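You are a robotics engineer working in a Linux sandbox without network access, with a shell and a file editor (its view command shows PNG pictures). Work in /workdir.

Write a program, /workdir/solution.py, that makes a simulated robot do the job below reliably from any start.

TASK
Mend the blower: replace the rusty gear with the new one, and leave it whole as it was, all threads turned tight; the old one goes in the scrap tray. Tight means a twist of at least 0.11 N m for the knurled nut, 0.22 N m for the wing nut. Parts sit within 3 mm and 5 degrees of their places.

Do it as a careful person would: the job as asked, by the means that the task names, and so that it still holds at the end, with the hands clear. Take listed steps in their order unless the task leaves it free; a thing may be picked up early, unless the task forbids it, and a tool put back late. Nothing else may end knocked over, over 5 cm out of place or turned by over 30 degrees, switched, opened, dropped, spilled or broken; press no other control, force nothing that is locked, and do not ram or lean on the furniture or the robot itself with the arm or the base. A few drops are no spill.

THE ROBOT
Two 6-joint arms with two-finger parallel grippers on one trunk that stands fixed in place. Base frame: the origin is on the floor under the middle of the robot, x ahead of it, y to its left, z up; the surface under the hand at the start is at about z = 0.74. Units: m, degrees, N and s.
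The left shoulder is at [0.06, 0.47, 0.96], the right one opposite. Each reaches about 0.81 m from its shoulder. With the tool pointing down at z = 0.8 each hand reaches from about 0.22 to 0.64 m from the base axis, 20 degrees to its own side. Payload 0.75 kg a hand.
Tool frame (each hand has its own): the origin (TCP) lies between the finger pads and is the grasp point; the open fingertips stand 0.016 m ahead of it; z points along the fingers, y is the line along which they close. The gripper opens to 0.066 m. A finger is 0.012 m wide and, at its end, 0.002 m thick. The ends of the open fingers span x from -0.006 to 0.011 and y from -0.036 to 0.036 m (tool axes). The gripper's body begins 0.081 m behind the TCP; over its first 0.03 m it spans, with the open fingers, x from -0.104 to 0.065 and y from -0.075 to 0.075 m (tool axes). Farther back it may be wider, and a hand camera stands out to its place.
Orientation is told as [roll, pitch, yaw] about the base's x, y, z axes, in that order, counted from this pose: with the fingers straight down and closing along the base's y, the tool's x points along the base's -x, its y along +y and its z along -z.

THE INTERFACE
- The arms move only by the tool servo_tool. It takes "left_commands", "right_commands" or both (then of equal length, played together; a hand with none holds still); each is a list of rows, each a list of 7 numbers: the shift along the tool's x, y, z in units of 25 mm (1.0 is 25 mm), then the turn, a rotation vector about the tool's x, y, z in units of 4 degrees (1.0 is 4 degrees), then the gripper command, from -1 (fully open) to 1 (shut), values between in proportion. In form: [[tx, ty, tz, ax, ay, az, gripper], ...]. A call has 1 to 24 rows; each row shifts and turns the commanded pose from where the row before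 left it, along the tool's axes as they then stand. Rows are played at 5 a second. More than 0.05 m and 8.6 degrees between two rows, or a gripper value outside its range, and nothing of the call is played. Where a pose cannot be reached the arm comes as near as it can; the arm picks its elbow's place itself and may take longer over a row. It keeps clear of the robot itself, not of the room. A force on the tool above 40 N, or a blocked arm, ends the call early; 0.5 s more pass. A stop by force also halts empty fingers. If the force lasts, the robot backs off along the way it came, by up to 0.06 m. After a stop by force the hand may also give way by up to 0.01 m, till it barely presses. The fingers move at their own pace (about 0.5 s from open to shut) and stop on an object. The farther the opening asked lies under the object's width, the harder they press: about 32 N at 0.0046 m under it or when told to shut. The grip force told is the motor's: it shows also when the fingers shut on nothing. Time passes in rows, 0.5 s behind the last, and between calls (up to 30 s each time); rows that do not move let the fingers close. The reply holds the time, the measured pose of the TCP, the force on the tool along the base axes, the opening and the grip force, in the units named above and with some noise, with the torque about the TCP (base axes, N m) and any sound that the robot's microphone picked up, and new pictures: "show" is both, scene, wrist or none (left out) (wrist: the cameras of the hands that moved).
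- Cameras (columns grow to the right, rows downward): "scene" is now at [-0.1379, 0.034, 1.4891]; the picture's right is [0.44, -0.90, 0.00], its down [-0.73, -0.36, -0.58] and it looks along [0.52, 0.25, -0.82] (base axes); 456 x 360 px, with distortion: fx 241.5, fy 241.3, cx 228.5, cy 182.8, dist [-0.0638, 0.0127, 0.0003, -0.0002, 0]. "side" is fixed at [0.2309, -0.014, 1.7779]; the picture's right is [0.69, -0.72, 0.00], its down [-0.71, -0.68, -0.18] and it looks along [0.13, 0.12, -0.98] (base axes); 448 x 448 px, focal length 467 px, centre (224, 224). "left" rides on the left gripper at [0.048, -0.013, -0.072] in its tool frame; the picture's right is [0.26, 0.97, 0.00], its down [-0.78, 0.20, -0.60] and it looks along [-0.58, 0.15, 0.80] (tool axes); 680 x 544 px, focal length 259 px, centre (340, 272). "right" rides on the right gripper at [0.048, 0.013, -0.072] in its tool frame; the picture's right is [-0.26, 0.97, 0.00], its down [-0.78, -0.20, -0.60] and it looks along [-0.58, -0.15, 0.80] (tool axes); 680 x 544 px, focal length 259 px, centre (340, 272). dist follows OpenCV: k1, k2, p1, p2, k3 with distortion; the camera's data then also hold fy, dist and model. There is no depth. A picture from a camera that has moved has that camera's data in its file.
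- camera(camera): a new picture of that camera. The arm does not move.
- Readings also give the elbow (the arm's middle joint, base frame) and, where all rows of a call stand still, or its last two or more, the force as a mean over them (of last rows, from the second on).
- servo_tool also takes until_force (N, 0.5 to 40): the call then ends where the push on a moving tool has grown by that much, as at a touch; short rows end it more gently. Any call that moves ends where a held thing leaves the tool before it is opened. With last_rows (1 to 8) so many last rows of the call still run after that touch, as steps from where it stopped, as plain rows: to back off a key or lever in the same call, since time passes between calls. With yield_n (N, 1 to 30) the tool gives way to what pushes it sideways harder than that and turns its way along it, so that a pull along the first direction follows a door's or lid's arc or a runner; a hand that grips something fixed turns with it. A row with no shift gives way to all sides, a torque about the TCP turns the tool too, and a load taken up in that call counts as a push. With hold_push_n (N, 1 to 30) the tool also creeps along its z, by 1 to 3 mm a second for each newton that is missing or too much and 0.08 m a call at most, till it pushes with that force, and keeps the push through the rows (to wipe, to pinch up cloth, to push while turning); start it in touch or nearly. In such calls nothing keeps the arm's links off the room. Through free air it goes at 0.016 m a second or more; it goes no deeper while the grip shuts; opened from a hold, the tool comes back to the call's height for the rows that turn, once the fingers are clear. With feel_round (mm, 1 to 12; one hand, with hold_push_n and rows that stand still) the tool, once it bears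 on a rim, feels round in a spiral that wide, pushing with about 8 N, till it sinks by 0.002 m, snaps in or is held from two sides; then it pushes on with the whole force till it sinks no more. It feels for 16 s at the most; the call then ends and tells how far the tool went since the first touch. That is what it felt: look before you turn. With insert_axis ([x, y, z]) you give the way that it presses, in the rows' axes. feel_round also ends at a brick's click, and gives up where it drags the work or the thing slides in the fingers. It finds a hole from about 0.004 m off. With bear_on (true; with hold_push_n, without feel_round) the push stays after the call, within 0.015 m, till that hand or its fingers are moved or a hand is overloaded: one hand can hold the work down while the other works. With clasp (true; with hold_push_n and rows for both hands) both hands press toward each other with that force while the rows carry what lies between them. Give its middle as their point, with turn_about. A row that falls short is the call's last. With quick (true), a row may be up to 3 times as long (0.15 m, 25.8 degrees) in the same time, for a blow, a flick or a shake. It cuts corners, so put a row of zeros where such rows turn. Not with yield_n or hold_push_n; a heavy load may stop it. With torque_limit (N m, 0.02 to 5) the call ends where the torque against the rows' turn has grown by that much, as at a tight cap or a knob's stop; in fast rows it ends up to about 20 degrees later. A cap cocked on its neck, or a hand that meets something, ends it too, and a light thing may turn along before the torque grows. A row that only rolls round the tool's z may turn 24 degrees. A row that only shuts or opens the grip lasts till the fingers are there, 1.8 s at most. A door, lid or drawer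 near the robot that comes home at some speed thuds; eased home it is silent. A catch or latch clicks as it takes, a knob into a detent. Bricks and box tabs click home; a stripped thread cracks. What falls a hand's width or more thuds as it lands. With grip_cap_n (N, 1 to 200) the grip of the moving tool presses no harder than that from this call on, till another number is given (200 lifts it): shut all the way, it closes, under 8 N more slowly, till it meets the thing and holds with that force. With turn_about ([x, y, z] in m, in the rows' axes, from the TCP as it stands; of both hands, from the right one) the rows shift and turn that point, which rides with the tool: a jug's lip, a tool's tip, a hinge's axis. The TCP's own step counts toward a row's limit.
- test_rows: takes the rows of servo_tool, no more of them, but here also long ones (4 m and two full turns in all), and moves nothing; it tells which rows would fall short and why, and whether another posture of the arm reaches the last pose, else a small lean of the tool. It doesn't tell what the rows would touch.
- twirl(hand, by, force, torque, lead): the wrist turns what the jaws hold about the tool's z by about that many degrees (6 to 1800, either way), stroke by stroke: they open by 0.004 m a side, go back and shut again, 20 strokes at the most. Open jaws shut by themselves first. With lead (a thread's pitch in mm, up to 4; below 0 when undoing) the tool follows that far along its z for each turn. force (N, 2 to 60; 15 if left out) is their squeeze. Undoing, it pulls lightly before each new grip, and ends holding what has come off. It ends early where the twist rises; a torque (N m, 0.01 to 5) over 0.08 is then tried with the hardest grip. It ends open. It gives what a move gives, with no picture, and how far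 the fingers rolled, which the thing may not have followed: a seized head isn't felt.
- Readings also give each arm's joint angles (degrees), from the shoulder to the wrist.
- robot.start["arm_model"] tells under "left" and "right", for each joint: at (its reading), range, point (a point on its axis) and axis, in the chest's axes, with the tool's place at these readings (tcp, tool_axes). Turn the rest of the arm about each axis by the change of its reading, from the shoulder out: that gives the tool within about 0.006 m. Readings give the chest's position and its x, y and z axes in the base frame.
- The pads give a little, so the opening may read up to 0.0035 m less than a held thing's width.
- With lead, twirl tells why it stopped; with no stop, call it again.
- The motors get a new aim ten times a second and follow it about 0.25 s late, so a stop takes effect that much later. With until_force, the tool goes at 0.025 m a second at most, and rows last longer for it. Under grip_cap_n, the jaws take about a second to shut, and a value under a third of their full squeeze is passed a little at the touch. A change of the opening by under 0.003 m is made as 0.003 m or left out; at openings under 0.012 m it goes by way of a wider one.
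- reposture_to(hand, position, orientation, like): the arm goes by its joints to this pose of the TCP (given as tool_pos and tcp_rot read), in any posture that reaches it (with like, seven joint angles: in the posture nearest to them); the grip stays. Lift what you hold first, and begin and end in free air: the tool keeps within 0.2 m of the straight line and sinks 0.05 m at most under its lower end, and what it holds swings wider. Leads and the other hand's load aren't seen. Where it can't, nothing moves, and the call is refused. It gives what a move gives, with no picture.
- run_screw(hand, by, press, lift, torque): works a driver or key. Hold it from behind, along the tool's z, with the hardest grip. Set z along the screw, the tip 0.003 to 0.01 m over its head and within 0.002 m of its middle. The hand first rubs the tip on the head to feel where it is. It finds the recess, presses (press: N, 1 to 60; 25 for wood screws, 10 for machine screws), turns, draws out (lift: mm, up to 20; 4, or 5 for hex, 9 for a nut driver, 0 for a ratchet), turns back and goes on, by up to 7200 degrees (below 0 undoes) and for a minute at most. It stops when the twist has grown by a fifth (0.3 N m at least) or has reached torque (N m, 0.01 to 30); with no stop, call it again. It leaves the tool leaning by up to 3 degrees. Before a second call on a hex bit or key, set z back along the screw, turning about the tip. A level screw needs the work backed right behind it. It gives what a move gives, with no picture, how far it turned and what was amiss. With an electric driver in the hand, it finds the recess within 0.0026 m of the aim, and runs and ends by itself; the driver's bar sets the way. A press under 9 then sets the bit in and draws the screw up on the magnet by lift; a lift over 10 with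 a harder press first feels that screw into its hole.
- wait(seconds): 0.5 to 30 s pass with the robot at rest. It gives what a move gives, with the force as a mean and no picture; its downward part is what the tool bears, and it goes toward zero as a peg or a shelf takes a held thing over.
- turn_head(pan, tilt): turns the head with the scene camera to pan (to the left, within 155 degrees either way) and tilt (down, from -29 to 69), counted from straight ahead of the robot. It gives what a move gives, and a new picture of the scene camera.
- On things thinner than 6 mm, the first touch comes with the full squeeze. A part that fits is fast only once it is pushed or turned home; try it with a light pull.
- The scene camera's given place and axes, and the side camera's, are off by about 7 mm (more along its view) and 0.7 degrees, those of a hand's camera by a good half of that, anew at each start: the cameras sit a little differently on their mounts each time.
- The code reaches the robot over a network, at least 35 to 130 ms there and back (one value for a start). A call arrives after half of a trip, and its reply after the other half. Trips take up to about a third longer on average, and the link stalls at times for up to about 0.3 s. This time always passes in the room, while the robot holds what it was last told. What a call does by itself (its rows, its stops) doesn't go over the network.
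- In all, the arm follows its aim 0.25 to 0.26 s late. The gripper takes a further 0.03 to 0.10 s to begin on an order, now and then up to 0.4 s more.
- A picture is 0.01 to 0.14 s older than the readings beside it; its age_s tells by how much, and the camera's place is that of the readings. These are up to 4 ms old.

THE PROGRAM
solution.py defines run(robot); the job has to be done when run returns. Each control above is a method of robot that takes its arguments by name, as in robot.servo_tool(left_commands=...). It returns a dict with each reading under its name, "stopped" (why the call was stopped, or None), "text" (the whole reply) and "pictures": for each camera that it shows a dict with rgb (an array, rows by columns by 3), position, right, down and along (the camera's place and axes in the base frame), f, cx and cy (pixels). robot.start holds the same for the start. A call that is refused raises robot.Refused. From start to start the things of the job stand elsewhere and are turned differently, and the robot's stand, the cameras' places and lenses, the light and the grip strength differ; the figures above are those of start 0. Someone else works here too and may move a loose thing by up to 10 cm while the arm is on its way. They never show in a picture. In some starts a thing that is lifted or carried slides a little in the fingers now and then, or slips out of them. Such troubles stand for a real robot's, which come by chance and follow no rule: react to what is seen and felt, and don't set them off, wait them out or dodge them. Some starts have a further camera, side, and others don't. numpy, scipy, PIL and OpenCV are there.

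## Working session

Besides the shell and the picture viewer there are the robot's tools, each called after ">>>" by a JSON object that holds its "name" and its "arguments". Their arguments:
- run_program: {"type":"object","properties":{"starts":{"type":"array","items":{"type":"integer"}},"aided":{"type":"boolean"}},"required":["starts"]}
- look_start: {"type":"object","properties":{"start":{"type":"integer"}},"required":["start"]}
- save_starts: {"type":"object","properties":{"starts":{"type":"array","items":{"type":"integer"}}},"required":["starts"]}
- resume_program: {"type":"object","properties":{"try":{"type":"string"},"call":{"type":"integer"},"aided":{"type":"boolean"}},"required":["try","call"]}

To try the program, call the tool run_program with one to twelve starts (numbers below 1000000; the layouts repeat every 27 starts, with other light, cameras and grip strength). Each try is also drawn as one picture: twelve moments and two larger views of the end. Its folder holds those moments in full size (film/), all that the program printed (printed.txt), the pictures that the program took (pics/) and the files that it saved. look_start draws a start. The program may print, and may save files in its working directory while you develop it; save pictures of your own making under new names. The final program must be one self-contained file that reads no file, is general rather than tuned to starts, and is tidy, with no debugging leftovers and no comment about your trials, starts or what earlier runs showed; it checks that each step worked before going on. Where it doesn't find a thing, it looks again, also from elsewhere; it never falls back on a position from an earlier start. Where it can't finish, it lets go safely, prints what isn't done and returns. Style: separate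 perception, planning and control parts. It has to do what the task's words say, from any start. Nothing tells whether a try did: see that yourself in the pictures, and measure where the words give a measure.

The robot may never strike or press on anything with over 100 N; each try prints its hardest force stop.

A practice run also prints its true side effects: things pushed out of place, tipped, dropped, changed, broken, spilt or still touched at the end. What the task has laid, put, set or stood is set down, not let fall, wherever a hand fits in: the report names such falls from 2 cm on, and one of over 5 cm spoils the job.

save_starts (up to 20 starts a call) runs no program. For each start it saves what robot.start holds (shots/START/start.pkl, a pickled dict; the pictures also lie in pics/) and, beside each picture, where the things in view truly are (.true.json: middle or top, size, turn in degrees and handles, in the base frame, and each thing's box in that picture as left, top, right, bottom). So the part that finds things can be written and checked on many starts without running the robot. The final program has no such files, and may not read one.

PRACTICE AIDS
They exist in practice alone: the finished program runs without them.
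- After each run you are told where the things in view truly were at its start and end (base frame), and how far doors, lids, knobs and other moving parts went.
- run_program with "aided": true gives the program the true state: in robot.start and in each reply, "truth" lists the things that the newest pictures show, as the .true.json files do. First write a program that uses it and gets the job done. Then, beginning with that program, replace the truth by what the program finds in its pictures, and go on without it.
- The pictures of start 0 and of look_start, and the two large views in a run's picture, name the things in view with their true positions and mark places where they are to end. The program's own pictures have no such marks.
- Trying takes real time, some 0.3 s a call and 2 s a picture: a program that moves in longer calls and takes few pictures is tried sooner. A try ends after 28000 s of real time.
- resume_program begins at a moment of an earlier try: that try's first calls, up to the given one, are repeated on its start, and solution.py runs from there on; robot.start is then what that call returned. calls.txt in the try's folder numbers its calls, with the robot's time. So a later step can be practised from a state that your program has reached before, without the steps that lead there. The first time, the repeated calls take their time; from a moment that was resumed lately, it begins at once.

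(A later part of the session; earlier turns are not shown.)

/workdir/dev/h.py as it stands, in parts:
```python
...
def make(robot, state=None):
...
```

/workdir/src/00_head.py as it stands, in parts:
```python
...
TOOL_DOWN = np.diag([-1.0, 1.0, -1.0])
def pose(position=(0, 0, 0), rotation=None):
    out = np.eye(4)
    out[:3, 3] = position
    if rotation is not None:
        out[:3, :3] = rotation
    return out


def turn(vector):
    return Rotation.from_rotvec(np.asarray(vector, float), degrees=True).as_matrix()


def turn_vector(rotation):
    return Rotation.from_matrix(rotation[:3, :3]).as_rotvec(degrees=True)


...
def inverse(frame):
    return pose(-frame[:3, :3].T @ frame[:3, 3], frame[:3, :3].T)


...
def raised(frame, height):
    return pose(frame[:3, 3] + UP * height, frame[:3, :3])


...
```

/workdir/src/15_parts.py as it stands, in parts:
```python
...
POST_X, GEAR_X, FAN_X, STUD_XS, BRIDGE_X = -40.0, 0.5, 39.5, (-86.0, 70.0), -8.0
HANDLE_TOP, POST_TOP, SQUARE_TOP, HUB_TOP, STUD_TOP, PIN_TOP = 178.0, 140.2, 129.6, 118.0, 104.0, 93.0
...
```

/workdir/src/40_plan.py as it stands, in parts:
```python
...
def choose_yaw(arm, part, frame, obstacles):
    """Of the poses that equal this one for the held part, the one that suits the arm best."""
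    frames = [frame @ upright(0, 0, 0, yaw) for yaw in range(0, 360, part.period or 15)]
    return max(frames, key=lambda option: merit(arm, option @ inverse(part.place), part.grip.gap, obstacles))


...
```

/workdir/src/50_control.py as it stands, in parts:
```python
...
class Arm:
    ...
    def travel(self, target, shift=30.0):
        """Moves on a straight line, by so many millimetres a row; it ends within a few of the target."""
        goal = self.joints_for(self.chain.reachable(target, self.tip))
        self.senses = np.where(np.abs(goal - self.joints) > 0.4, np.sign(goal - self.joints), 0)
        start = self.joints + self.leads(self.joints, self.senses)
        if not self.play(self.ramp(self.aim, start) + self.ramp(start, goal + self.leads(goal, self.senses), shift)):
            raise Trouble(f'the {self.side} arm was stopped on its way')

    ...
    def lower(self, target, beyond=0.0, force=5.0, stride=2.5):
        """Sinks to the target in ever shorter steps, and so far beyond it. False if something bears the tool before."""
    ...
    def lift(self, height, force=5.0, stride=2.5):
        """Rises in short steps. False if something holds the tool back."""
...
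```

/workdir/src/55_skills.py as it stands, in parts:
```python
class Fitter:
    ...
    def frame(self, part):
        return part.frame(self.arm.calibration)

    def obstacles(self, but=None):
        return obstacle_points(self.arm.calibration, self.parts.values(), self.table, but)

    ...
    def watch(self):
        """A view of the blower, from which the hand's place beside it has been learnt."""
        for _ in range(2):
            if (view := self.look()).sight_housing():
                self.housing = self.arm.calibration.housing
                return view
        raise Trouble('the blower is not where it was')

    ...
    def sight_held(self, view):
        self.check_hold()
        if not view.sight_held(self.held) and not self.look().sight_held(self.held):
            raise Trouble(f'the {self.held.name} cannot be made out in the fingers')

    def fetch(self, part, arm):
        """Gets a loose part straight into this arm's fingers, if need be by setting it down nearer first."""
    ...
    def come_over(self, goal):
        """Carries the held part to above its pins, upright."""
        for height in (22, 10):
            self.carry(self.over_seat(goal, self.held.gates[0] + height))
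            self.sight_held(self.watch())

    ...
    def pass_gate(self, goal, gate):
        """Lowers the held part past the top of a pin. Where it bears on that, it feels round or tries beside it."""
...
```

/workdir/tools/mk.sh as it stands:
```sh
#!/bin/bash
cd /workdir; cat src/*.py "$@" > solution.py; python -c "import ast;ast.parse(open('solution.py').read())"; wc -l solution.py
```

```bash
cd /workdir; grep -v "housing doubt" runs/050_start10/printed.txt | sed -n 15,200p | cut -c1-170
```

```text
   #6 gear bridge (held) sup 0.95 len 795 col 0.83 d [ 0.   0.  -0.1] [ 0.4 -0.1 -0. ] at [ -8.4  -0.2 132.3] yaw -0.3 tilt 0.6
    lower True n=3 miss [ 0.4  0.2 -0.3 -0.1] tool [ -7.6  -0.5 142.8] sw -85 lean 0.4 op 37.4 push -1.4 Tz 0.01
== off (0, 1.3) push 3
    lower True n=2 miss [-0.4  0.3  0.7 -0.5] tool [ -8.    1.4 137.1] sw -85 lean 0.6 op 37.4 push -2.4 Tz -0.01
   #7 gear bridge (held) sup 0.92 len 780 col 0.84 d [ 0.   0.  -0.2] [-0.3 -0.1 -0. ] at [ -8.2   1.5 120. ] yaw 0.5 tilt 0.5
    settle True n=0 miss [-0.3 -0.1  1.  -0.5] tool [ -8.3   1.2 137.1] sw -85 lean 0.6 op 37.4 push -2.4 Tz -0.01
   #8 gear bridge (held) sup 0.93 len 790 col 0.84 d [-0.  0. -0.] [ 0.  0. -0.] at [ -8.3   1.7 119.9] yaw 0.4 tilt 0.5
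    settle False n=8 miss [-1.3  0.2 -1.9 -0. ] tool [ -8.6   1.9 139.9] sw -85 lean 1.4 op 37.4 push -12.4 Tz 0.01
   #9 gear bridge (held) sup 0.96 len 827 col 0.82 d [-0.   0.   0.1] [0.2 0.  0. ] at [ -8.3   2.6 122.8] yaw 0.1 tilt 1.4
    settle False n=8 miss [ 1.2 -0.4  1.5 -0. ] tool [ -7.8  -0.2 136.5] sw -85 lean 0.5 op 37.4 push -10.0 Tz 0.00
    lower False n=3 miss [-2.4  0.6 -4.  -0.3] tool [ -8.8   3.  134.9] sw -85 lean 1.4 op 37.4 push 3.8 Tz 0.08
  eased tool [ -8.8   2.9 134.7] sw -85 lean 1.3 op 37.4 push 4.8 Tz 0.06
    r 0.7 a   0 rad -0.08 tan -0.05 z -0.10 push 3.2 [-0.    0.05 -0.26 -0.02  0.48  0.09]
    r 0.7 a  45 rad -0.18 tan -0.07 z -0.21 push 3.9 [ 0.12  0.05 -0.29  0.1   0.36  0.17]
    r 0.7 a  90 rad -0.26 tan -0.12 z -0.31 push 3.7 [ 0.19  0.05 -0.31  0.1   0.04  0.16]
    r 0.7 a 135 rad  0.62 tan -0.26 z -0.43 push 5.5 [ 0.08  0.01 -0.29  0.12 -0.1   0.11]
    r 0.7 a 180 rad  0.57 tan -0.18 z -0.63 push 4.7 [-0.09  0.   -0.32  0.12 -0.2   0.12]
    r 0.7 a 225 rad  0.49 tan -0.09 z -0.71 push 2.5 [-0.14  0.02 -0.36 -0.12 -0.01  0.28]
    r 0.7 a 270 rad  0.46 tan -0.09 z -0.69 push 3.2 [-0.1   0.03 -0.38 -0.37  0.35  0.43]
    r 0.7 a 315 rad  0.38 tan -0.15 z -0.79 push 3.1 [-0.03  0.04 -0.41 -0.38  0.72  0.53]
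    r 1.4 a   0 rad -0.79 tan -0.20 z -0.87 push 0.5 [ 0.05 -0.03 -0.32 -0.18  0.62  0.63]
    r 1.4 a  45 rad -1.01 tan -0.22 z -0.87 push 2.4 [ 0.3   0.01 -0.37 -0.18  0.44  0.62]
    r 1.4 a  90 rad -0.47 tan -0.42 z -0.99 push 4.0 [ 0.31 -0.04 -0.33 -0.04  0.06  0.46]
    r 1.4 a 135 rad -0.44 tan -0.40 z -1.00 push 4.5 [ 0.2   0.02 -0.42 -0.03 -0.28  0.45]
    r 1.4 a 180 rad -0.36 tan -0.35 z -1.00 push 5.0 [-0.04  0.   -0.4  -0.03 -0.49  0.46]
    r 1.4 a 225 rad -0.33 tan -0.21 z -1.00 push 3.7 [-0.27 -0.   -0.39 -0.02 -0.3   0.27]
    r 1.4 a 270 rad -0.60 tan -0.07 z -1.08 push 2.9 [-0.29 -0.03 -0.37 -0.15  0.09  0.32]
    r 1.4 a 315 rad -0.60 tan -0.07 z -1.08 push 3.5 [-0.19 -0.03 -0.37 -0.15  0.56  0.32]
    r 2.1 a   0 rad -2.69 tan  0.30 z -0.95 push 0.2 [ 0.08  0.02 -0.41 -0.09  0.43  0.41]
    r 2.1 a  45 rad -2.67 tan  0.08 z -1.05 push 2.5 [ 0.37  0.01 -0.41 -0.09  0.19  0.38]
    r 2.1 a  90 rad -2.40 tan  0.07 z -1.06 push 3.1 [ 0.45 -0.04 -0.33  0.04 -0.45  0.25]
    r 2.1 a 135 rad  0.25 tan -0.08 z -1.12 push 6.5 [ 0.31  0.01 -0.44 -0.01 -0.19  0.37]
    r 2.1 a 180 rad  0.39 tan -0.10 z -1.12 push 6.5 [-0.02 -0.01 -0.4  -0.   -0.46  0.26]
    r 2.1 a 225 rad  0.33 tan  0.16 z -1.11 push 5.8 [-0.24  0.   -0.43 -0.13 -0.19  0.32]
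    r 2.1 a 270 rad  0.06 tan  0.30 z -1.09 push 4.0 [-0.3  -0.01 -0.4  -0.25  0.31  0.27]
    r 2.1 a 315 rad -1.26 tan  0.46 z -1.27 push 1.8 [-0.17 -0.06 -0.37 -0.18  0.52  0.53]
    r 2.8 a   0 rad -2.23 tan  0.55 z -1.35 push 1.8 [ 0.17 -0.03 -0.42 -0.2   0.79  0.56]
    r 2.8 a  45 rad -2.30 tan  0.31 z -1.46 push 1.9 [ 0.48 -0.03 -0.44 -0.09  0.5   0.61]
    r 2.8 a  90 rad -1.77 tan  0.39 z -1.49 push 4.0 [ 0.52 -0.01 -0.48  0.19 -0.04  0.24]
    r 2.8 a 135 rad  0.90 tan -0.91 z -1.55 push 3.1 [ 0.19 -0.03 -0.48  0.16 -0.06 -0.02]
 result True
   #10 gear bridge (held) sup 0.87 len 676 col 0.83 d [-0.3 -0.1 -0.2] [-0.2  4.6 -0.1] at [ -8.2   4.  116.3] yaw 0.0 tilt 4.6
    lift True tool [ -8.5   2.2 140.7] sw -85 lean 1.9 op 37.4 push -12.3 Tz 0.01
== off (1.3, 0) push 2
    lower True n=2 miss [-3.4  1.7 -0.6  0.2] tool [ -6.7   3.1 138.7] sw -86 lean 1.9 op 37.4 push -2.7 Tz 0.01
   #11 gear bridge (held) sup 0.87 len 739 col 0.83 d [-0.   0.1  0. ] [0.9 0.3 0.1] at [ -7.    4.1 121.6] yaw -0.2 tilt 5.1
    settle False n=8 miss [ 0.5 -1.   1.  -0. ] tool [ -7.   -1.2 137.1] sw -85 lean 0.3 op 37.4 push -10.9 Tz 0.03
   #12 gear bridge (held) sup 0.90 len 722 col 0.82 d [ 0.1 -0.1 -0.1] [-1.  -0.2 -0.1] at [ -6.9  -1.  119.6] yaw -0.0 tilt 4.4
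    settle True n=7 miss [-0.3  0.1  0.7  0.4] tool [ -6.6   0.  137.5] sw -85 lean 0.9 op 37.4 push -7.8 Tz -0.01
   #13 gear bridge (held) sup 0.92 len 757 col 0.83 d [-0. -0.  0.] [-0.  0. -0.] at [ -6.9   0.5 120.3] yaw -0.4 tilt 4.4
    settle False n=8 miss [ 0.5 -0.9  1.4  0.1] tool [ -7.   -1.1 136.8] sw -85 lean 0.6 op 37.4 push -8.4 Tz -0.03
    lower True n=3 miss [-0.6 -1.3 -0.3 -0.1] tool [ -8.   -0.5 131.5] sw -85 lean 1.0 op 37.4 push -2.0 Tz -0.01
   #14 gear bridge (held) sup 0.91 len 721 col 0.83 d [-0.1  0.   0. ] [0.1 0.1 0.1] at [ -8.2  -0.2 114.6] yaw 0.1 tilt 4.6
    lift True tool [ -8.6  -1.6 140. ] sw -85 lean 0.9 op 37.4 push -14.3 Tz -0.02
== off (-1.3, 0) push 3
    lower True n=2 miss [-2.3 -0.3  0.5 -0.5] tool [-10.4   1.3 137.6] sw -85 lean 1.4 op 37.4 push -3.2 Tz -0.02
   #15 gear bridge (held) sup 0.87 len 723 col 0.83 d [0. 0. 0.] [-0.1 -0.1  0. ] at [-10.7   1.8 120.6] yaw 0.5 tilt 4.7
    settle False n=8 miss [ 0.3 -2.7  1.3 -0.1] tool [-11.2  -1.8 136.9] sw -86 lean 0.4 op 37.4 push -11.1 Tz 0.01
   #16 gear bridge (held) sup 0.87 len 693 col 0.82 d [-0.1 -0.1  0.1] [ 0.1  0.1 -0. ] at [-11.5  -1.6 119.7] yaw 0.0 tilt 4.6
    settle False n=8 miss [ 0.4 -0.4  0.7  0. ] tool [ -9.2  -0.8 137.3] sw -85 lean 0.8 op 37.4 push -9.7 Tz -0.05
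   #17 gear bridge (held) sup 0.89 len 724 col 0.83 d [ 0.  -0.  -0.1] [-0.4 -0.  -0. ] at [ -9.5  -0.8 120.1] yaw -0.1 tilt 4.5
    settle True n=7 miss [ 0.2 -0.1  1.1 -0.1] tool [ -9.   -0.5 137. ] sw -85 lean 1.0 op 37.4 push -5.6 Tz 0.02
    lower False n=3 miss [-1.1 -0.7 -2.2 -0.4] tool [-10.2   0.2 133.3] sw -85 lean 1.2 op 37.8 push 5.9 Tz 0.06
  eased tool [-10.1   0.2 133.1] sw -85 lean 1.3 op 37.4 push 4.7 Tz 0.07
    r 0.7 a   0 rad -0.30 tan  0.17 z  0.03 push 2.7 [ 0.08  0.13 -0.37 -0.14  0.62  0.43]
    r 0.7 a  45 rad -0.35 tan  0.02 z  0.04 push 2.4 [ 0.24  0.09 -0.29 -0.15  0.35  0.42]
    r 0.7 a  90 rad -0.35 tan  0.02 z  0.04 push 2.7 [ 0.31  0.09 -0.29 -0.15  0.    0.42]
    r 0.7 a 135 rad  0.23 tan -0.20 z  0.02 push 6.4 [ 0.19  0.11 -0.34 -0.13 -0.12  0.36]
    r 0.7 a 180 rad  0.31 tan -0.15 z  0.02 push 5.7 [ 0.02  0.1  -0.32 -0.13 -0.27  0.37]
    r 0.7 a 225 rad  0.30 tan  0.03 z  0.03 push 6.4 [-0.07  0.1  -0.33 -0.26 -0.12  0.53]
    r 0.7 a 270 rad  0.19 tan  0.20 z  0.03 push 4.0 [-0.13  0.12 -0.35 -0.24  0.23  0.13]
    r 0.7 a 315 rad  0.10 tan  0.15 z  0.02 push 3.2 [-0.06  0.13 -0.37 -0.24  0.58  0.12]
    r 1.4 a   0 rad -1.15 tan  0.29 z -0.36 push 1.2 [ 0.04  0.1  -0.41 -0.03  0.66  0.13]
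    r 1.4 a  45 rad -2.04 tan  0.20 z -0.23 push 1.5 [ 0.29  0.08 -0.34 -0.06  0.12  0.26]
    r 1.4 a  90 rad -1.45 tan -0.03 z -0.25 push 5.1 [ 0.36  0.11 -0.39 -0.05 -0.13  0.3 ]
    r 1.4 a 135 rad -1.29 tan -0.28 z -0.05 push 6.0 [ 0.21  0.1  -0.33 -0.04 -0.66  0.27]
    r 1.4 a 180 rad  1.67 tan -0.35 z -0.32 push 7.1 [-0.03  0.08 -0.38 -0.08  0.02  0.19]
    r 1.4 a 225 rad  1.20 tan -0.06 z -0.41 push 4.5 [-0.23  0.08 -0.41 -0.09  0.14  0.24]
    r 1.4 a 270 rad  0.99 tan  0.00 z -0.39 push 4.0 [-0.27  0.07 -0.37 -0.22  0.5   0.29]
    r 1.4 a 315 rad -0.44 tan -0.03 z -0.26 push 0.2 [-0.2   0.07 -0.34 -0.16  0.54  0.52]
    r 2.1 a   0 rad -0.49 tan  0.05 z -0.36 push 2.8 [ 0.06  0.07 -0.36 -0.16  0.94  0.53]
    r 2.1 a  45 rad -0.57 tan -0.18 z -0.37 push 1.2 [ 0.29  0.07 -0.37 -0.03  0.69  0.36]
    r 2.1 a  90 rad -0.58 tan -0.49 z -0.38 push 1.5 [ 0.32  0.07 -0.36  0.09  0.07  0.29]
    r 2.1 a 135 rad -0.31 tan -0.66 z -0.79 push 3.2 [ 0.16  0.04 -0.42  0.11 -0.35  0.25]
    r 2.1 a 180 rad  0.78 tan -0.30 z -0.38 push 6.8 [ 0.1   0.05 -0.34 -0.36 -0.46  0.38]
    r 2.1 a 225 rad  0.81 tan  0.07 z -0.39 push 5.7 [-0.17  0.1  -0.42 -0.35 -0.08  0.42]
    r 2.1 a 270 rad  0.61 tan  0.13 z -0.37 push 3.8 [-0.23  0.08 -0.39 -0.48  0.42  0.47]
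    r 2.1 a 315 rad  0.42 tan  0.18 z -0.27 push 2.5 [-0.14  0.06 -0.32 -0.37  0.88  0.36]
    r 2.8 a   0 rad -1.83 tan -0.18 z -0.31 push 0.8 [ 0.16  0.06 -0.33 -0.44  0.72  0.58]
    r 2.8 a  45 rad -2.15 tan -0.45 z -0.31 push 1.4 [ 0.47  0.05 -0.31 -0.33  0.3   0.74]
    r 2.8 a  90 rad -1.26 tan -0.90 z -0.45 push 4.4 [ 0.38 -0.01 -0.26  0.07 -0.26  0.26]
    r 2.8 a 135 rad  0.53 tan -1.48 z -0.90 push 7.3 [ 0.15  0.02 -0.41  0.01 -0.26  0.23]
    r 2.8 a 180 rad  0.60 tan -1.37 z -0.90 push 7.2 [-0.17  0.07 -0.49 -0.1  -0.43  0.25]
    r 2.8 a 225 rad  0.66 tan -0.96 z -0.79 push 5.7 [-0.4   0.08 -0.48 -0.34 -0.13  0.26]
    r 2.8 a 270 rad  0.08 tan -0.61 z -0.66 push 1.3 [-0.5   0.01 -0.34 -0.37  0.23  0.24]
    r 2.8 a 315 rad -0.09 tan -0.36 z -0.66 push 1.7 [-0.29  0.04 -0.38 -0.37  0.98  0.28]
 result False
   #18 gear bridge (held) sup 0.91 len 710 col 0.81 d [-0.2  0.  -0.1] [0.2 3.7 0.1] at [-10.    0.6 115.4] yaw 0.5 tilt 8.0
    lift True tool [-11.    0.2 139.9] sw -85 lean 1.4 op 37.4 push -14.3 Tz 0.02
== off (0, -1.3) push 2
    lower True n=1 miss [-2.2 -0.3 -0.4 -0.2] tool [ -8.9  -0.  138.5] sw -85 lean 1.3 op 37.4 push -3.2 Tz 0.07
   #19 gear bridge (held) sup 0.90 len 718 col 0.82 d [-0. -0.  0.] [-0.2  0.1  0. ] at [ -9.7   0.4 121.4] yaw 0.2 tilt 8.5
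    settle False n=8 miss [ 1.6 -1.6  2.3 -0.2] tool [ -8.1  -3.6 135.8] sw -85 lean 0.2 op 37.4 push -13.0 Tz 0.01
   #20 gear bridge (held) sup 0.88 len 648 col 0.82 d [ 0.  0. -0.] [ 0.5 -0.1 -0. ] at [ -8.5  -3.3 118.7] yaw 0.2 tilt 8.3
    settle False n=8 miss [-1.1 -1.9  0.4 -0.2] tool [ -9.8  -1.7 137.7] sw -85 lean 0.8 op 37.4 push -9.3 Tz 0.00
   #21 gear bridge (held) sup 0.88 len 691 col 0.80 d [ 0. -0. -0.] [-0.1  0.1  0. ] at [-10.1  -1.4 120.5] yaw 0.2 tilt 8.3
    settle False n=8 miss [ 0.8 -1.6  2.1 -0.1] tool [ -8.5  -3.1 136. ] sw -85 lean 0.8 op 37.4 push -6.4 Tz -0.03
    lower True n=3 miss [-0.1  0.1  0.6 -0.3] tool [ -7.5  -1.5 130.6] sw -85 lean 1.1 op 37.4 push -0.1 Tz 0.01
   #22 gear bridge (held) sup 0.89 len 669 col 0.81 d [-0.  0.  0.] [ 0.3 -0.2  0. ] at [ -7.9  -1.2 113.5] yaw 0.2 tilt 8.0
    lift True tool [ -7.5  -1.2 139.8] sw -85 lean 1.6 op 37.4 push -14.1 Tz -0.02
== off (1, 1) push 4
    lower True n=2 miss [-3.   0.2 -0.4 -0.3] tool [ -7.9   2.8 138.5] sw -85 lean 2.6 op 37.4 push -2.7 Tz 0.00
   #23 gear bridge (held) sup 0.83 len 684 col 0.82 d [-0.1 -0.   0.1] [-0.3  0.1  0.1] at [ -8.5   3.7 121.6] yaw 0.4 tilt 8.4
    settle False n=8 miss [ 1.5 -3.4  1.7 -0.5] tool [ -8.6  -2.3 136.3] sw -85 lean 0.8 op 37.4 push -4.5 Tz -0.01
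   #24 gear bridge (held) sup 0.89 len 687 col 0.81 d [ 0.1 -0.  -0.1] [ 0.  -0.  -0.1] at [ -8.9  -1.9 118.9] yaw 0.4 tilt 8.2
    settle False n=8 miss [-1.5 -0.8  1.2 -0.3] tool [ -8.    1.3 136.9] sw -85 lean 1.6 op 37.4 push -7.4 Tz -0.01
   #25 gear bridge (held) sup 0.89 len 722 col 0.80 d [-0. -0.  0.] [-0.4  0.1  0. ] at [ -8.6   1.9 119.9] yaw 0.3 tilt 8.1
    settle False n=8 miss [ 0.5 -1.9  2.2 -0.2] tool [ -7.8  -0.8 135.9] sw -85 lean 1.1 op 37.4 push -4.1 Tz -0.02
    lower True n=3 miss [ 0.7 -1.4  0.9 -0.3] tool [ -7.4  -0.7 130.2] sw -85 lean 1.1 op 37.4 push -2.5 Tz 0.06
   #26 gear bridge (held) sup 0.90 len 691 col 0.82 d [ 0.  0. -0.] [ 0.4 -0.1 -0. ] at [ -8.   -0.3 113.4] yaw 0.3 tilt 8.3
    lift True tool [ -7.7  -1.2 139.7] sw -85 lean 1.5 op 37.4 push -13.6 Tz 0.02
== off (-1, -1) push 1
    lower True n=2 miss [-3.4 -0.4  1.1  0.4] tool [-10.6   1.1 137.1] sw -86 lean 1.7 op 37.4 push -3.3 Tz 0.00
   #27 gear bridge (held) sup 0.88 len 710 col 0.81 d [-0.1 -0.1  0.1] [-0.7  0.1 -0. ] at [-11.1   1.4 119.8] yaw -0.3 tilt 8.3
    settle False n=8 miss [ 0.7 -1.6  1.6 -0.2] tool [ -9.5  -2.6 136.4] sw -85 lean 0.6 op 37.4 push -6.9 Tz 0.00
   #28 gear bridge (held) sup 0.88 len 681 col 0.79 d [ 0.1  0.  -0. ] [ 0.3 -0.1 -0. ] at [ -9.9  -2.2 119.3] yaw 0.2 tilt 8.2
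    settle False n=8 miss [-1.  -2.3  1.6 -0.2] tool [-11.   -1.6 136.5] sw -86 lean 0.8 op 37.4 push -4.9 Tz -0.04
   #29 gear bridge (held) sup 0.89 len 694 col 0.79 d [-0. -0.  0.] [-0.2  0.1 -0. ] at [-11.3  -1.5 119.5] yaw 0.2 tilt 8.1
    settle False n=8 miss [ 0.2 -1.5  1.6 -0.2] tool [ -9.7  -2.1 136.5] sw -85 lean 0.5 op 37.4 push -6.1 Tz -0.01
    lower False n=5 miss [-1.2  0.1 -1.4 -0.2] tool [ -9.   -0.3 132.4] sw -85 lean 1.1 op 37.4 push 5.9 Tz 0.04
  eased tool [ -8.9  -0.3 132.4] sw -85 lean 1.1 op 37.4 push 5.5 Tz 0.06
    r 0.7 a   0 rad  0.16 tan -0.07 z  0.11 push 4.0 [ 0.08 -0.06 -0.28 -0.26  0.53  0.3 ]
    r 0.7 a  45 rad  0.10 tan  0.01 z  0.01 push 3.3 [ 0.27 -0.06 -0.3  -0.26  0.41  0.31]
    r 0.7 a  90 rad  0.11 tan -0.30 z -0.02 push 3.5 [ 0.12 -0.08 -0.28  0.11  0.04  0.09]
    r 0.7 a 135 rad  0.36 tan -0.26 z -0.03 push 5.6 [ 0.05 -0.07 -0.31  0.12 -0.19  0.08]
    r 0.7 a 180 rad  0.50 tan -0.29 z -0.02 push 3.9 [-0.13 -0.09 -0.28  0.12 -0.35  0.08]
    r 0.7 a 225 rad  0.53 tan -0.16 z -0.02 push 4.4 [-0.29 -0.09 -0.27  0.12 -0.21  0.1 ]
    r 0.7 a 270 rad  0.57 tan -0.28 z -0.00 push 4.6 [-0.21 -0.08 -0.28 -0.24  0.16  0.15]
    r 0.7 a 315 rad  0.21 tan  0.08 z -0.00 push 2.7 [-0.09 -0.03 -0.37 -0.24  0.53  0.1 ]
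    r 1.4 a   0 rad  0.05 tan -0.08 z -0.00 push 1.8 [ 0.01 -0.07 -0.3  -0.12  0.72 -0.04]
    r 1.4 a  45 rad  0.07 tan -0.26 z -0.01 push 0.0 [ 0.18 -0.07 -0.29 -0.    0.52  0.01]
    r 1.4 a  90 rad  0.14 tan -0.79 z -0.30 push -0.6 [ 0.21 -0.17 -0.21 -0.01 -0.04  0.05]
    r 1.4 a 135 rad  0.39 tan -0.75 z -0.31 push 3.7 [ 0.11 -0.16 -0.24 -0.   -0.4   0.04]
    r 1.4 a 180 rad  0.48 tan -0.70 z -0.31 push 3.4 [-0.13 -0.17 -0.22 -0.   -0.6   0.05]
    r 1.4 a 225 rad  0.50 tan -0.38 z -0.30 push 5.5 [-0.28 -0.16 -0.22 -0.13 -0.4   0.23]
    r 1.4 a 270 rad  0.72 tan -0.48 z -0.21 push 5.9 [-0.4  -0.13 -0.25 -0.12  0.17  0.09]
    r 1.4 a 315 rad  0.29 tan -0.45 z -0.19 push 3.2 [-0.23 -0.12 -0.27 -0.25  0.56  0.13]
    r 2.1 a   0 rad -2.05 tan -0.64 z -0.04 push 0.2 [ 0.02 -0.03 -0.37 -0.31  0.45  0.37]
    r 2.1 a  45 rad -2.27 tan -0.68 z -0.15 push 2.8 [ 0.22 -0.07 -0.32 -0.07  0.08  0.12]
    r 2.1 a  90 rad -1.82 tan -0.93 z -0.17 push 5.7 [ 0.26 -0.09 -0.3   0.07 -0.44  0.04]
    r 2.1 a 135 rad  0.99 tan -1.36 z -1.42 push 3.8 [ 0.14 -0.24 -0.36 -0.1  -0.11  0.04]
    r 2.1 a 180 rad  0.85 tan -1.33 z -1.52 push 4.0 [-0.18 -0.23 -0.4  -0.1  -0.34  0.04]
 result True
   #30 gear bridge (held) sup 0.93 len 733 col 0.80 d [ 0.1  0.  -0.1] [ 0.5 -0.2 -0. ] at [ -8.    0.9 114. ] yaw -0.0 tilt 8.0
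    lift True tool [ -7.2   1.2 139.4] sw -86 lean 1.7 op 37.4 push -13.8 Tz -0.03
```

```bash
cd /workdir; cat > dev/w2.py <<'EOF'
@guarded
def run(robot):
    f = make(robot, '/workdir/runs/048_start10/s10.state'); A = f.arm; part = f.parts['bridge']
    f.fetch(part, A)
    housing = A.calibration.housing
    goal = inverse(housing) @ choose_yaw(A, part, housing @ part.seat, f.obstacles())
    f.come_over(goal); f.pass_gate(goal, SQUARE_TOP)
    hole = pose((POST_X - BRIDGE_X, 0, 0))
    def at(g, h): return A.calibration.housing @ raised(g, h - goal[2, 3]) @ inverse(part.place)
    for tilt, dx in ((-4, -0.8), (-7, -0.8), (4, 0.8)):
      for dy in (0, 1, -1, 0.5, -1.5):
        print('== tilt', tilt, 'off', dx, dy)
        g = goal @ hole @ pose((dx, dy, 0), turn((0, tilt, 0))) @ inverse(hole)
        A.travel(at(g, HUB_TOP + 7), 5)
        A.lower(at(g, HUB_TOP + 4))
        f.sight_held(f.watch())
        ok = A.lower(at(g, HUB_TOP - 4), 0, 5, 2)
        f.sight_held(f.watch())
        print('RESULT', tilt, dx, dy, ok, (inverse(A.calibration.housing) @ f.frame(part) @ hole)[:3, 3].round(1), 'in fingers', turn_vector(TOOL_DOWN @ part.place[:3, :3]).round(1))
        A.lift(8, 16)
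EOF
tools/mk.sh dev/h.py dev/w2.py
```

```text
2043 solution.py
```

>>> {"name": "resume_program", "arguments": {"try": "048_start10", "call": 677, "aided": true}}

```text
start 10: the program ran to its end; ended at 1029 s after 278 calls; force stops 0; side effects: fb bridge is still touched; picture: runs/051_start10/film.png
truly, at the start (base frame, m): blower housing middle [0.373, 0.236, 0.81], turned -120.0 degrees; new gear middle [0.301, 0.505, 0.757], turned 144.0 degrees; crank wheel middle [0.403, 0.288, 0.836], turned -120.0 degrees; gear bridge middle [0.387, 0.26, 0.83], turned -120.0 degrees; crank middle [0.37, 0.306, 0.886], turned 150.0 degrees; knurled nut middle [0.403, 0.288, 0.879], turned -120.0 degrees; wing nut middle [0.426, 0.328, 0.846], turned -120.0 degrees; wing nut middle [0.348, 0.192, 0.846], turned -120.0 degrees; rusty gear middle [0.383, 0.252, 0.808], turned -120.0 degrees; tray top [0.344, -0.089, 0.744], turned -72.0 degrees
truly, at the end (base frame, m): blower housing middle [0.373, 0.236, 0.81], turned -120.0 degrees; new gear middle [0.383, 0.253, 0.808], turned 110.0 degrees; crank wheel middle [0.402, 0.288, 0.836], turned -131.0 degrees; gear bridge middle [0.384, 0.261, 0.863], turned -120.0 degrees; crank middle [0.477, 0.481, 0.769], turned 116.0 degrees; knurled nut middle [0.395, 0.444, 0.748], turned 61.0 degrees; wing nut middle [0.385, 0.525, 0.752], turned -81.0 degrees; wing nut middle [0.25, 0.092, 0.752], turned -126.0 degrees; rusty gear middle [0.311, 0.054, 0.757], turned -150.0 degrees; tray top [0.344, -0.089, 0.744], turned -72.0 degrees; blower leaflet middle [0.689, 0.133, 0.873], turned -99.0 degrees; scrap tray middle [0.344, -0.089, 0.754], turned -72.0 degrees
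push -14.4 Tz 0.07
== tilt 4 off 0.8 -1
    lower True n=0 miss [ 0.6 -1.5 -0.2  0. ] tool [-15.   -2.3 135.7] sw -116 lean 27.8 op 37.4 push -4.2 Tz 0.11
   #31 housing doubt 0.1 sup 0.95 len 1041 [ 0.4 -0.1  0.1] [-0.  -0.1  0. ] cpu 0.0
   #31 gear bridge (held) sup 0.92 len 532 col 0.74 d [ 0.  -0.  -0.1] [ 0.2  0.6 -0.1] at [ -8.5  -2.3 119.9] yaw -0.2 tilt 5.2
    lower True n=5 miss [-0.8  0.1 -0.3 -0.4] tool [-14.3  -0.5 127.9] sw -116 lean 27.5 op 37.4 push 1.1 Tz -0.16
   #32 housing doubt 0.1 sup 0.93 len 1027 [-0.5 -0.  -0.2] [-0.   0.1 -0. ] cpu 0.0
   #32 gear bridge (held) sup 0.90 len 476 col 0.69 d [-0.1  0.1  0.1] [0.2 1.9 0. ] at [ -7.4  -0.2 112.4] yaw 0.4 tilt 7.2
RESULT 4 0.8 -1 True [-39.1  -0.4 116.4] in fingers [ 0.6 34.8 -0.1]
    lift True tool [-13.2  -2.1 135.6] sw -115 lean 27.8 op 37.4 push -12.2 Tz -0.14
== tilt 4 off 0.8 0.5
    lower True n=3 miss [-0.1  0.4  1.   0.2] tool [-14.4   0.8 134.2] sw -118 lean 30.4 op 37.4 push -3.2 Tz -0.03
   #33 housing doubt 0.1 sup 0.96 len 994 [0.5 0.  0.1] [-0.  -0.1  0.1] cpu 0.0
   #33 gear bridge (held) sup 0.89 len 545 col 0.71 d [ 0. -0. -0.] [ 0.2  0.3 -0. ] at [ -7.2   0.8 118.8] yaw -0.2 tilt 4.7
    lower False n=4 miss [-1.3  0.9 -3.8 -0.3] tool [-14.5   2.  131. ] sw -118 lean 30.3 op 37.4 push 5.5 Tz -0.13
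   #34 housing doubt 0.1 sup 0.95 len 997 [-0.2  0.1  0.1] [0. 0. 0.] cpu 0.0
   #34 gear bridge (held) sup 0.90 len 519 col 0.70 d [-0.  0.  0.] [-0.1  0.2  0. ] at [ -7.1   2.  115.6] yaw 0.3 tilt 5.0
RESULT 4 0.8 0.5 False [-38.9   1.9 118.4] in fingers [ 0.8 35.3 -0.1]
    lift True tool [-14.5   1.2 137.9] sw -117 lean 30.3 op 37.4 push -14.5 Tz 0.14
== tilt 4 off 0.8 -1.5
    lower True n=2 miss [ 1.8  0.1  0.1 -0.3] tool [-13.7  -3.  135. ] sw -118 lean 30.8 op 37.4 push -5.5 Tz 0.12
   #35 housing doubt 0.1 sup 0.90 len 946 [ 0.3 -0.3  0.2] [-0.1 -0.   0.2] cpu 0.0
   #35 gear bridge (held) sup 0.86 len 476 col 0.72 d [ 0.1  0.  -0.1] [ 0.5  1.3 -0.1] at [ -6.4  -2.8 119.4] yaw 0.1 tilt 5.9
    lower True n=3 miss [-0.7  0.1  0.2 -0.1] tool [-14.9  -1.  127.1] sw -118 lean 30.3 op 37.4 push -1.7 Tz -0.09
   #36 housing doubt 0.1 sup 0.95 len 994 [-0.1  0.3 -0.3] [ 0.1  0.  -0.1] cpu 0.0
   #36 gear bridge (held) sup 0.86 len 426 col 0.70 d [-0.1  0.   0.1] [-0.3  0.   0.1] at [ -7.5  -1.1 112. ] yaw 0.2 tilt 6.3
RESULT 4 0.8 -1.5 True [-39.3  -1.2 115.6] in fingers [ 1.  36.7 -0.2]
    lift True tool [-15.2  -3.5 135.1] sw -118 lean 30.8 op 37.4 push -13.3 Tz 0.07
```

```bash
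cd /workdir; grep -v "housing doubt" runs/051_start10/printed.txt | sed -n 15,200p | cut -c1-170
```

```text
   #6 gear bridge (held) sup 0.96 len 812 col 0.83 d [-0.  0. -0.] [ 0.2 -0.  -0. ] at [ -7.7   0.2 132.8] yaw -0.1 tilt 0.8
    lower True n=3 miss [ 0.5  0.9 -0.3  0.1] tool [ -7.1  -0.3 142.6] sw -85 lean 0.8 op 37.4 push -1.8 Tz -0.05
== tilt -4 off -0.8 0
    lower True n=1 miss [ 0.2 -0.  -0.4  0.1] tool [-10.1  -0.2 141.2] sw -90 lean 4.0 op 37.4 push -1.8 Tz -0.01
   #7 gear bridge (held) sup 0.95 len 776 col 0.79 d [ 0.  -0.  -0.1] [-0.3 -0.1  0. ] at [ -8.9  -0.4 124.3] yaw -0.0 tilt 4.2
    lower False n=6 miss [-0.6  0.9 -1.6  0.1] tool [ -9.8   0.7 134.6] sw -90 lean 4.1 op 37.8 push 6.5 Tz 0.01
   #8 gear bridge (held) sup 0.90 len 734 col 0.77 d [-0.4 -0.  -0.2] [ 0.   5.1 -0.1] at [ -8.7   1.2 117.6] yaw -0.1 tilt 0.9
RESULT -4 -0.8 0 False [-40.7   1.2 118. ] in fingers [-0.3  5.   0.2]
    lift True tool [ -9.1  -0.1 141.3] sw -90 lean 4.2 op 37.4 push -13.3 Tz 0.00
== tilt -4 off -0.8 1
    lower True n=3 miss [-1.7  0.4  0.4  0.1] tool [-11.9   2.3 140.6] sw -96 lean 9.1 op 37.4 push -2.4 Tz -0.04
   #9 gear bridge (held) sup 0.94 len 770 col 0.77 d [-0.1  0.   0.1] [-0.2  0.7  0.1] at [ -9.8   2.4 123.8] yaw -0.1 tilt 3.4
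    lower False n=6 miss [-0.6  1.1 -0.8 -0. ] tool [-10.6   1.7 133.7] sw -96 lean 9.0 op 37.8 push 8.1 Tz 0.06
   #10 gear bridge (held) sup 0.89 len 664 col 0.74 d [-0.2 -0.  -0.2] [0.2 5.4 0.1] at [ -8.3   2.  117.1] yaw 0.1 tilt 2.2
RESULT -4 -0.8 1 False [-40.2   1.9 118.2] in fingers [-0.4 11.   0.3]
    lift True tool [-10.1   0.8 141.4] sw -96 lean 8.8 op 37.4 push -13.7 Tz 0.05
== tilt -4 off -0.8 -1
    lower True n=1 miss [ 1.6 -0.8  0.1  0. ] tool [-12.7  -2.9 140.7] sw -103 lean 15.0 op 37.4 push -3.1 Tz 0.03
   #11 gear bridge (held) sup 0.93 len 624 col 0.71 d [-0.  0. -0.] [ 0.2  0.5 -0. ] at [ -8.7  -2.5 124. ] yaw -0.0 tilt 3.5
    lower False n=4 miss [-0.8  0.3 -2.8 -0.3] tool [-12.8  -0.5 135.6] sw -103 lean 14.8 op 37.4 push 10.1 Tz -0.02
   #12 gear bridge (held) sup 0.88 len 604 col 0.69 d [-0.   0.   0.1] [-0.   0.5 -0. ] at [ -9.2  -0.2 118.9] yaw 0.2 tilt 2.8
RESULT -4 -0.8 -1 False [-41.2  -0.3 117.4] in fingers [-0.2 12.   0.3]
    lift True tool [-13.7  -0.7 144.1] sw -103 lean 14.7 op 37.4 push -11.6 Tz -0.03
== tilt -4 off -0.8 0.5
    lower True n=0 miss [ 1.8 -1.2  0.2  0. ] tool [-13.1  -1.8 140.4] sw -103 lean 15.8 op 37.4 push -3.6 Tz 0.05
   #13 gear bridge (held) sup 0.93 len 631 col 0.71 d [ 0.  -0.  -0.1] [ 0.1  0.3 -0. ] at [ -9.2  -1.7 124.3] yaw 0.0 tilt 3.5
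    lower False n=4 miss [-0.5  0.5 -2.4 -0.4] tool [-12.7   0.8 135.1] sw -104 lean 15.7 op 37.4 push 9.4 Tz 0.13
   #14 gear bridge (held) sup 0.95 len 645 col 0.68 d [-0.  0.  0.] [ 0.1  1.5 -0. ] at [ -8.5   1.2 118.6] yaw 0.4 tilt 2.0
RESULT -4 -0.8 0.5 False [-40.4   0.9 117.5] in fingers [ 0.1 13.8  0.2]
    lift True tool [-12.3   1.2 143.6] sw -103 lean 15.7 op 37.4 push -13.3 Tz 0.04
== tilt -4 off -0.8 -1.5
    lower True n=0 miss [ 1.1 -2.4  0.1  0.2] tool [-15.   -3.7 140.5] sw -106 lean 17.6 op 37.4 push -3.3 Tz 0.05
   #15 gear bridge (held) sup 0.93 len 589 col 0.68 d [ 0.   0.  -0.1] [ 0.4  0.2 -0. ] at [-10.5  -3.5 124. ] yaw -0.3 tilt 3.5
    lower True n=5 miss [-1.2  0.9 -0.4  0.2] tool [-13.3  -0.2 133. ] sw -106 lean 17.4 op 37.4 push -2.1 Tz -0.10
   #16 gear bridge (held) sup 0.94 len 628 col 0.65 d [-0.  0.  0.] [-0.1  0.   0. ] at [ -8.6  -0.  116.5] yaw -0.1 tilt 3.4
RESULT -4 -0.8 -1.5 True [-40.5   0.  114.6] in fingers [ 0.4 14.   0.1]
    lift True tool [-12.7  -0.9 140.6] sw -105 lean 17.6 op 37.4 push -13.8 Tz -0.01
== tilt -7 off -0.8 0
    lower True n=3 miss [-1.5  1.   0.4  0.1] tool [-14.3   1.6 141.5] sw -109 lean 20.5 op 37.4 push -3.5 Tz 0.09
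   #17 gear bridge (held) sup 0.91 len 649 col 0.65 d [ 0.  -0.1  0.1] [-0.6 -0.1 -0. ] at [ -9.3   1.7 125.7] yaw -0.2 tilt 6.6
    lower False n=4 miss [-0.1  1.3 -3.8 -0.3] tool [-13.5   0.7 137.6] sw -108 lean 20.8 op 37.4 push 5.7 Tz -0.09
   #18 gear bridge (held) sup 0.91 len 622 col 0.64 d [ 0. -0. -0.] [-0.   0.1 -0. ] at [ -7.8   0.6 121.7] yaw 0.3 tilt 6.9
RESULT -7 -0.8 0 False [-39.6   0.4 117.8] in fingers [-0.2 14.   0.2]
    lift True tool [-13.1  -0.6 145.1] sw -107 lean 20.6 op 37.4 push -12.1 Tz -0.06
== tilt -7 off -0.8 1
    lower True n=2 miss [1.  0.6 0.5 0.3] tool [-13.5   0.3 141.4] sw -109 lean 20.8 op 37.4 push -2.4 Tz -0.12
   #19 gear bridge (held) sup 0.91 len 647 col 0.67 d [-0.1  0.   0. ] [-0.   0.3  0. ] at [ -8.2   0.5 125.3] yaw -0.3 tilt 6.6
    lower True n=5 miss [-0.6  0.4 -0.6 -0.2] tool [-14.3   1.5 134.5] sw -109 lean 20.4 op 37.8 push 4.9 Tz 0.02
   #20 gear bridge (held) sup 0.39 len 257 col 0.68 d [ 0.8 -0.1 -0.4] [-0.2  1.3  0.3] at [ -8.1   1.8 118.4] yaw 0.5 tilt 4.9
RESULT -7 -0.8 1 True [-40.    1.6 115.7] in fingers [-0.3 15.5  0.5]
    lift True tool [-13.9   1.7 141.2] sw -108 lean 20.4 op 37.4 push -14.3 Tz 0.08
== tilt -7 off -0.8 -1
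    lower True n=5 miss [-0.6  0.  -0.5  0. ] tool [-15.9  -0.7 142.5] sw -111 lean 22.1 op 37.4 push -3.7 Tz -0.13
   #21 gear bridge (held) sup 0.92 len 634 col 0.66 d [-0.9  0.1  0.2] [ 0.3  4.5 -0.3] at [-10.3  -0.4 126.4] yaw -0.3 tilt 2.2
    lower False n=5 miss [ 0.2  0.5 -0.3  0. ] tool [-14.2  -1.1 134.2] sw -111 lean 22.1 op 37.4 push 5.9 Tz -0.13
   #22 gear bridge (held) sup 0.93 len 565 col 0.69 d [-0.  0. -0.] [ 0.4  1.6 -0. ] at [ -8.6  -1.2 118.1] yaw -0.0 tilt 0.7
RESULT -7 -0.8 -1 False [-40.6  -1.1 117.8] in fingers [ 0.2 21.5  0.1]
    lift True tool [-14.6  -2.1 141.6] sw -110 lean 21.8 op 37.4 push -13.3 Tz 0.12
== tilt -7 off -0.8 0.5
    lower True n=0 miss [ 1.3 -1.5 -0.6  0.4] tool [-16.9  -1.3 141.8] sw -116 lean 27.8 op 37.4 push -3.8 Tz 0.08
   #23 gear bridge (held) sup 0.92 len 578 col 0.64 d [ 0. -0.  0.] [ 0.1  0.1 -0. ] at [-10.   -1.3 126.5] yaw -0.4 tilt 6.2
    lower True n=9 miss [-0.8  0.8 -0.6  0.1] tool [-16.1   1.5 133.8] sw -116 lean 28.3 op 37.4 push 4.9 Tz -0.18
   #24 gear bridge (held) sup 0.33 len 207 col 0.66 d [ 0.   0.  -0.2] [-0.   2.3  0.4] at [ -8.4   1.4 118.2] yaw 0.3 tilt 4.5
RESULT -7 -0.8 0.5 True [-40.3   1.2 115.7] in fingers [ 0.3 23.9  0.5]
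    lift True tool [-15.4   0.7 141. ] sw -116 lean 28.0 op 37.4 push -14.0 Tz 0.08
== tilt -7 off -0.8 -1.5
    lower True n=3 miss [-0.   0.3  0.   0.3] tool [-16.8  -1.4 141. ] sw -119 lean 30.5 op 37.4 push -2.4 Tz -0.13
   #25 gear bridge (held) sup 0.89 len 552 col 0.69 d [-0.4 -0.1  0. ] [-0.3  4.2 -0.6] at [ -9.2  -1.2 125.8] yaw -0.8 tilt 2.4
    lower True n=5 miss [-0.3  0.5 -0.3 -0.1] tool [-16.2  -1.  133.4] sw -118 lean 30.1 op 37.8 push 5.5 Tz -0.21
   #26 gear bridge (held) sup 0.90 len 519 col 0.70 d [-0.   0.1  0. ] [-0.1  1.8  0.1] at [ -8.7  -1.1 118.2] yaw 0.2 tilt 0.6
RESULT -7 -0.8 -1.5 True [-40.7  -1.3 118.1] in fingers [-0.2 29.9  0.1]
    lift True tool [-16.   -2.3 140.3] sw -117 lean 29.9 op 37.4 push -13.6 Tz 0.18
== tilt 4 off 0.8 0
    lower True n=0 miss [ 0.2 -0.5 -0.3 -0.1] tool [-13.9  -0.5 135.7] sw -114 lean 25.9 op 37.4 push -12.3 Tz -0.10
   #27 gear bridge (held) sup 0.94 len 568 col 0.71 d [ 0.1  0.1 -0.2] [0.5 0.3 0. ] at [ -7.6  -0.2 119.6] yaw 0.2 tilt 4.4
    lower True n=4 miss [-0.   0.4  0.2 -0.1] tool [-13.1   0.1 127.5] sw -114 lean 25.3 op 37.4 push -3.1 Tz -0.15
   #28 gear bridge (held) sup 0.92 len 529 col 0.69 d [-0.  0. -0.] [0.2 0.3 0. ] at [ -7.    0.4 112.3] yaw 0.1 tilt 5.2
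RESULT 4 0.8 0 True [-38.9   0.3 115.2] in fingers [ 0.6 30.5  0. ]
    lift True tool [-12.2  -2.  135.9] sw -114 lean 25.6 op 37.4 push -13.5 Tz 0.12
== tilt 4 off 0.8 1
    lower True n=3 miss [-0.5  0.7  0.3  0.2] tool [-13.3   1.8 135.4] sw -114 lean 26.1 op 37.4 push -1.8 Tz -0.18
   #29 gear bridge (held) sup 0.94 len 584 col 0.73 d [-0. -0.  0.] [-0.2  0.  -0. ] at [ -6.8   1.7 119.1] yaw -0.2 tilt 4.4
    lower False n=5 miss [-1.2  0.7 -3.4 -0.1] tool [-13.7   2.4 131.1] sw -114 lean 26.2 op 37.8 push 5.9 Tz -0.13
   #30 gear bridge (held) sup 0.94 len 554 col 0.71 d [-0.1  0.  -0. ] [-0.   1.8  0. ] at [ -7.3   2.4 115.1] yaw 0.1 tilt 6.1
RESULT 4 0.8 1 False [-39.1   2.3 118.5] in fingers [ 0.3 32.3  0.1]
    lift True tool [-14.2   2.5 140.8] sw -113 lean 26.0 op 37.4 push -14.4 Tz 0.07
== tilt 4 off 0.8 -1
    lower True n=0 miss [ 0.6 -1.5 -0.2  0. ] tool [-15.   -2.3 135.7] sw -116 lean 27.8 op 37.4 push -4.2 Tz 0.11
   #31 gear bridge (held) sup 0.92 len 532 col 0.74 d [ 0.  -0.  -0.1] [ 0.2  0.6 -0.1] at [ -8.5  -2.3 119.9] yaw -0.2 tilt 5.2
    lower True n=5 miss [-0.8  0.1 -0.3 -0.4] tool [-14.3  -0.5 127.9] sw -116 lean 27.5 op 37.4 push 1.1 Tz -0.16
   #32 gear bridge (held) sup 0.90 len 476 col 0.69 d [-0.1  0.1  0.1] [0.2 1.9 0. ] at [ -7.4  -0.2 112.4] yaw 0.4 tilt 7.2
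RESULT 4 0.8 -1 True [-39.1  -0.4 116.4] in fingers [ 0.6 34.8 -0.1]
    lift True tool [-13.2  -2.1 135.6] sw -115 lean 27.8 op 37.4 push -12.2 Tz -0.14
== tilt 4 off 0.8 0.5
    lower True n=3 miss [-0.1  0.4  1.   0.2] tool [-14.4   0.8 134.2] sw -118 lean 30.4 op 37.4 push -3.2 Tz -0.03
   #33 gear bridge (held) sup 0.89 len 545 col 0.71 d [ 0. -0. -0.] [ 0.2  0.3 -0. ] at [ -7.2   0.8 118.8] yaw -0.2 tilt 4.7
    lower False n=4 miss [-1.3  0.9 -3.8 -0.3] tool [-14.5   2.  131. ] sw -118 lean 30.3 op 37.4 push 5.5 Tz -0.13
   #34 gear bridge (held) sup 0.90 len 519 col 0.70 d [-0.  0.  0.] [-0.1  0.2  0. ] at [ -7.1   2.  115.6] yaw 0.3 tilt 5.0
RESULT 4 0.8 0.5 False [-38.9   1.9 118.4] in fingers [ 0.8 35.3 -0.1]
    lift True tool [-14.5   1.2 137.9] sw -117 lean 30.3 op 37.4 push -14.5 Tz 0.14
== tilt 4 off 0.8 -1.5
    lower True n=2 miss [ 1.8  0.1  0.1 -0.3] tool [-13.7  -3.  135. ] sw -118 lean 30.8 op 37.4 push -5.5 Tz 0.12
   #35 gear bridge (held) sup 0.86 len 476 col 0.72 d [ 0.1  0.  -0.1] [ 0.5  1.3 -0.1] at [ -6.4  -2.8 119.4] yaw 0.1 tilt 5.9
    lower True n=3 miss [-0.7  0.1  0.2 -0.1] tool [-14.9  -1.  127.1] sw -118 lean 30.3 op 37.4 push -1.7 Tz -0.09
   #36 gear bridge (held) sup 0.86 len 426 col 0.70 d [-0.1  0.   0.1] [-0.3  0.   0.1] at [ -7.5  -1.1 112. ] yaw 0.2 tilt 6.3
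RESULT 4 0.8 -1.5 True [-39.3  -1.2 115.6] in fingers [ 1.  36.7 -0.2]
    lift True tool [-15.2  -3.5 135.1] sw -118 lean 30.8 op 37.4 push -13.3 Tz 0.07
```

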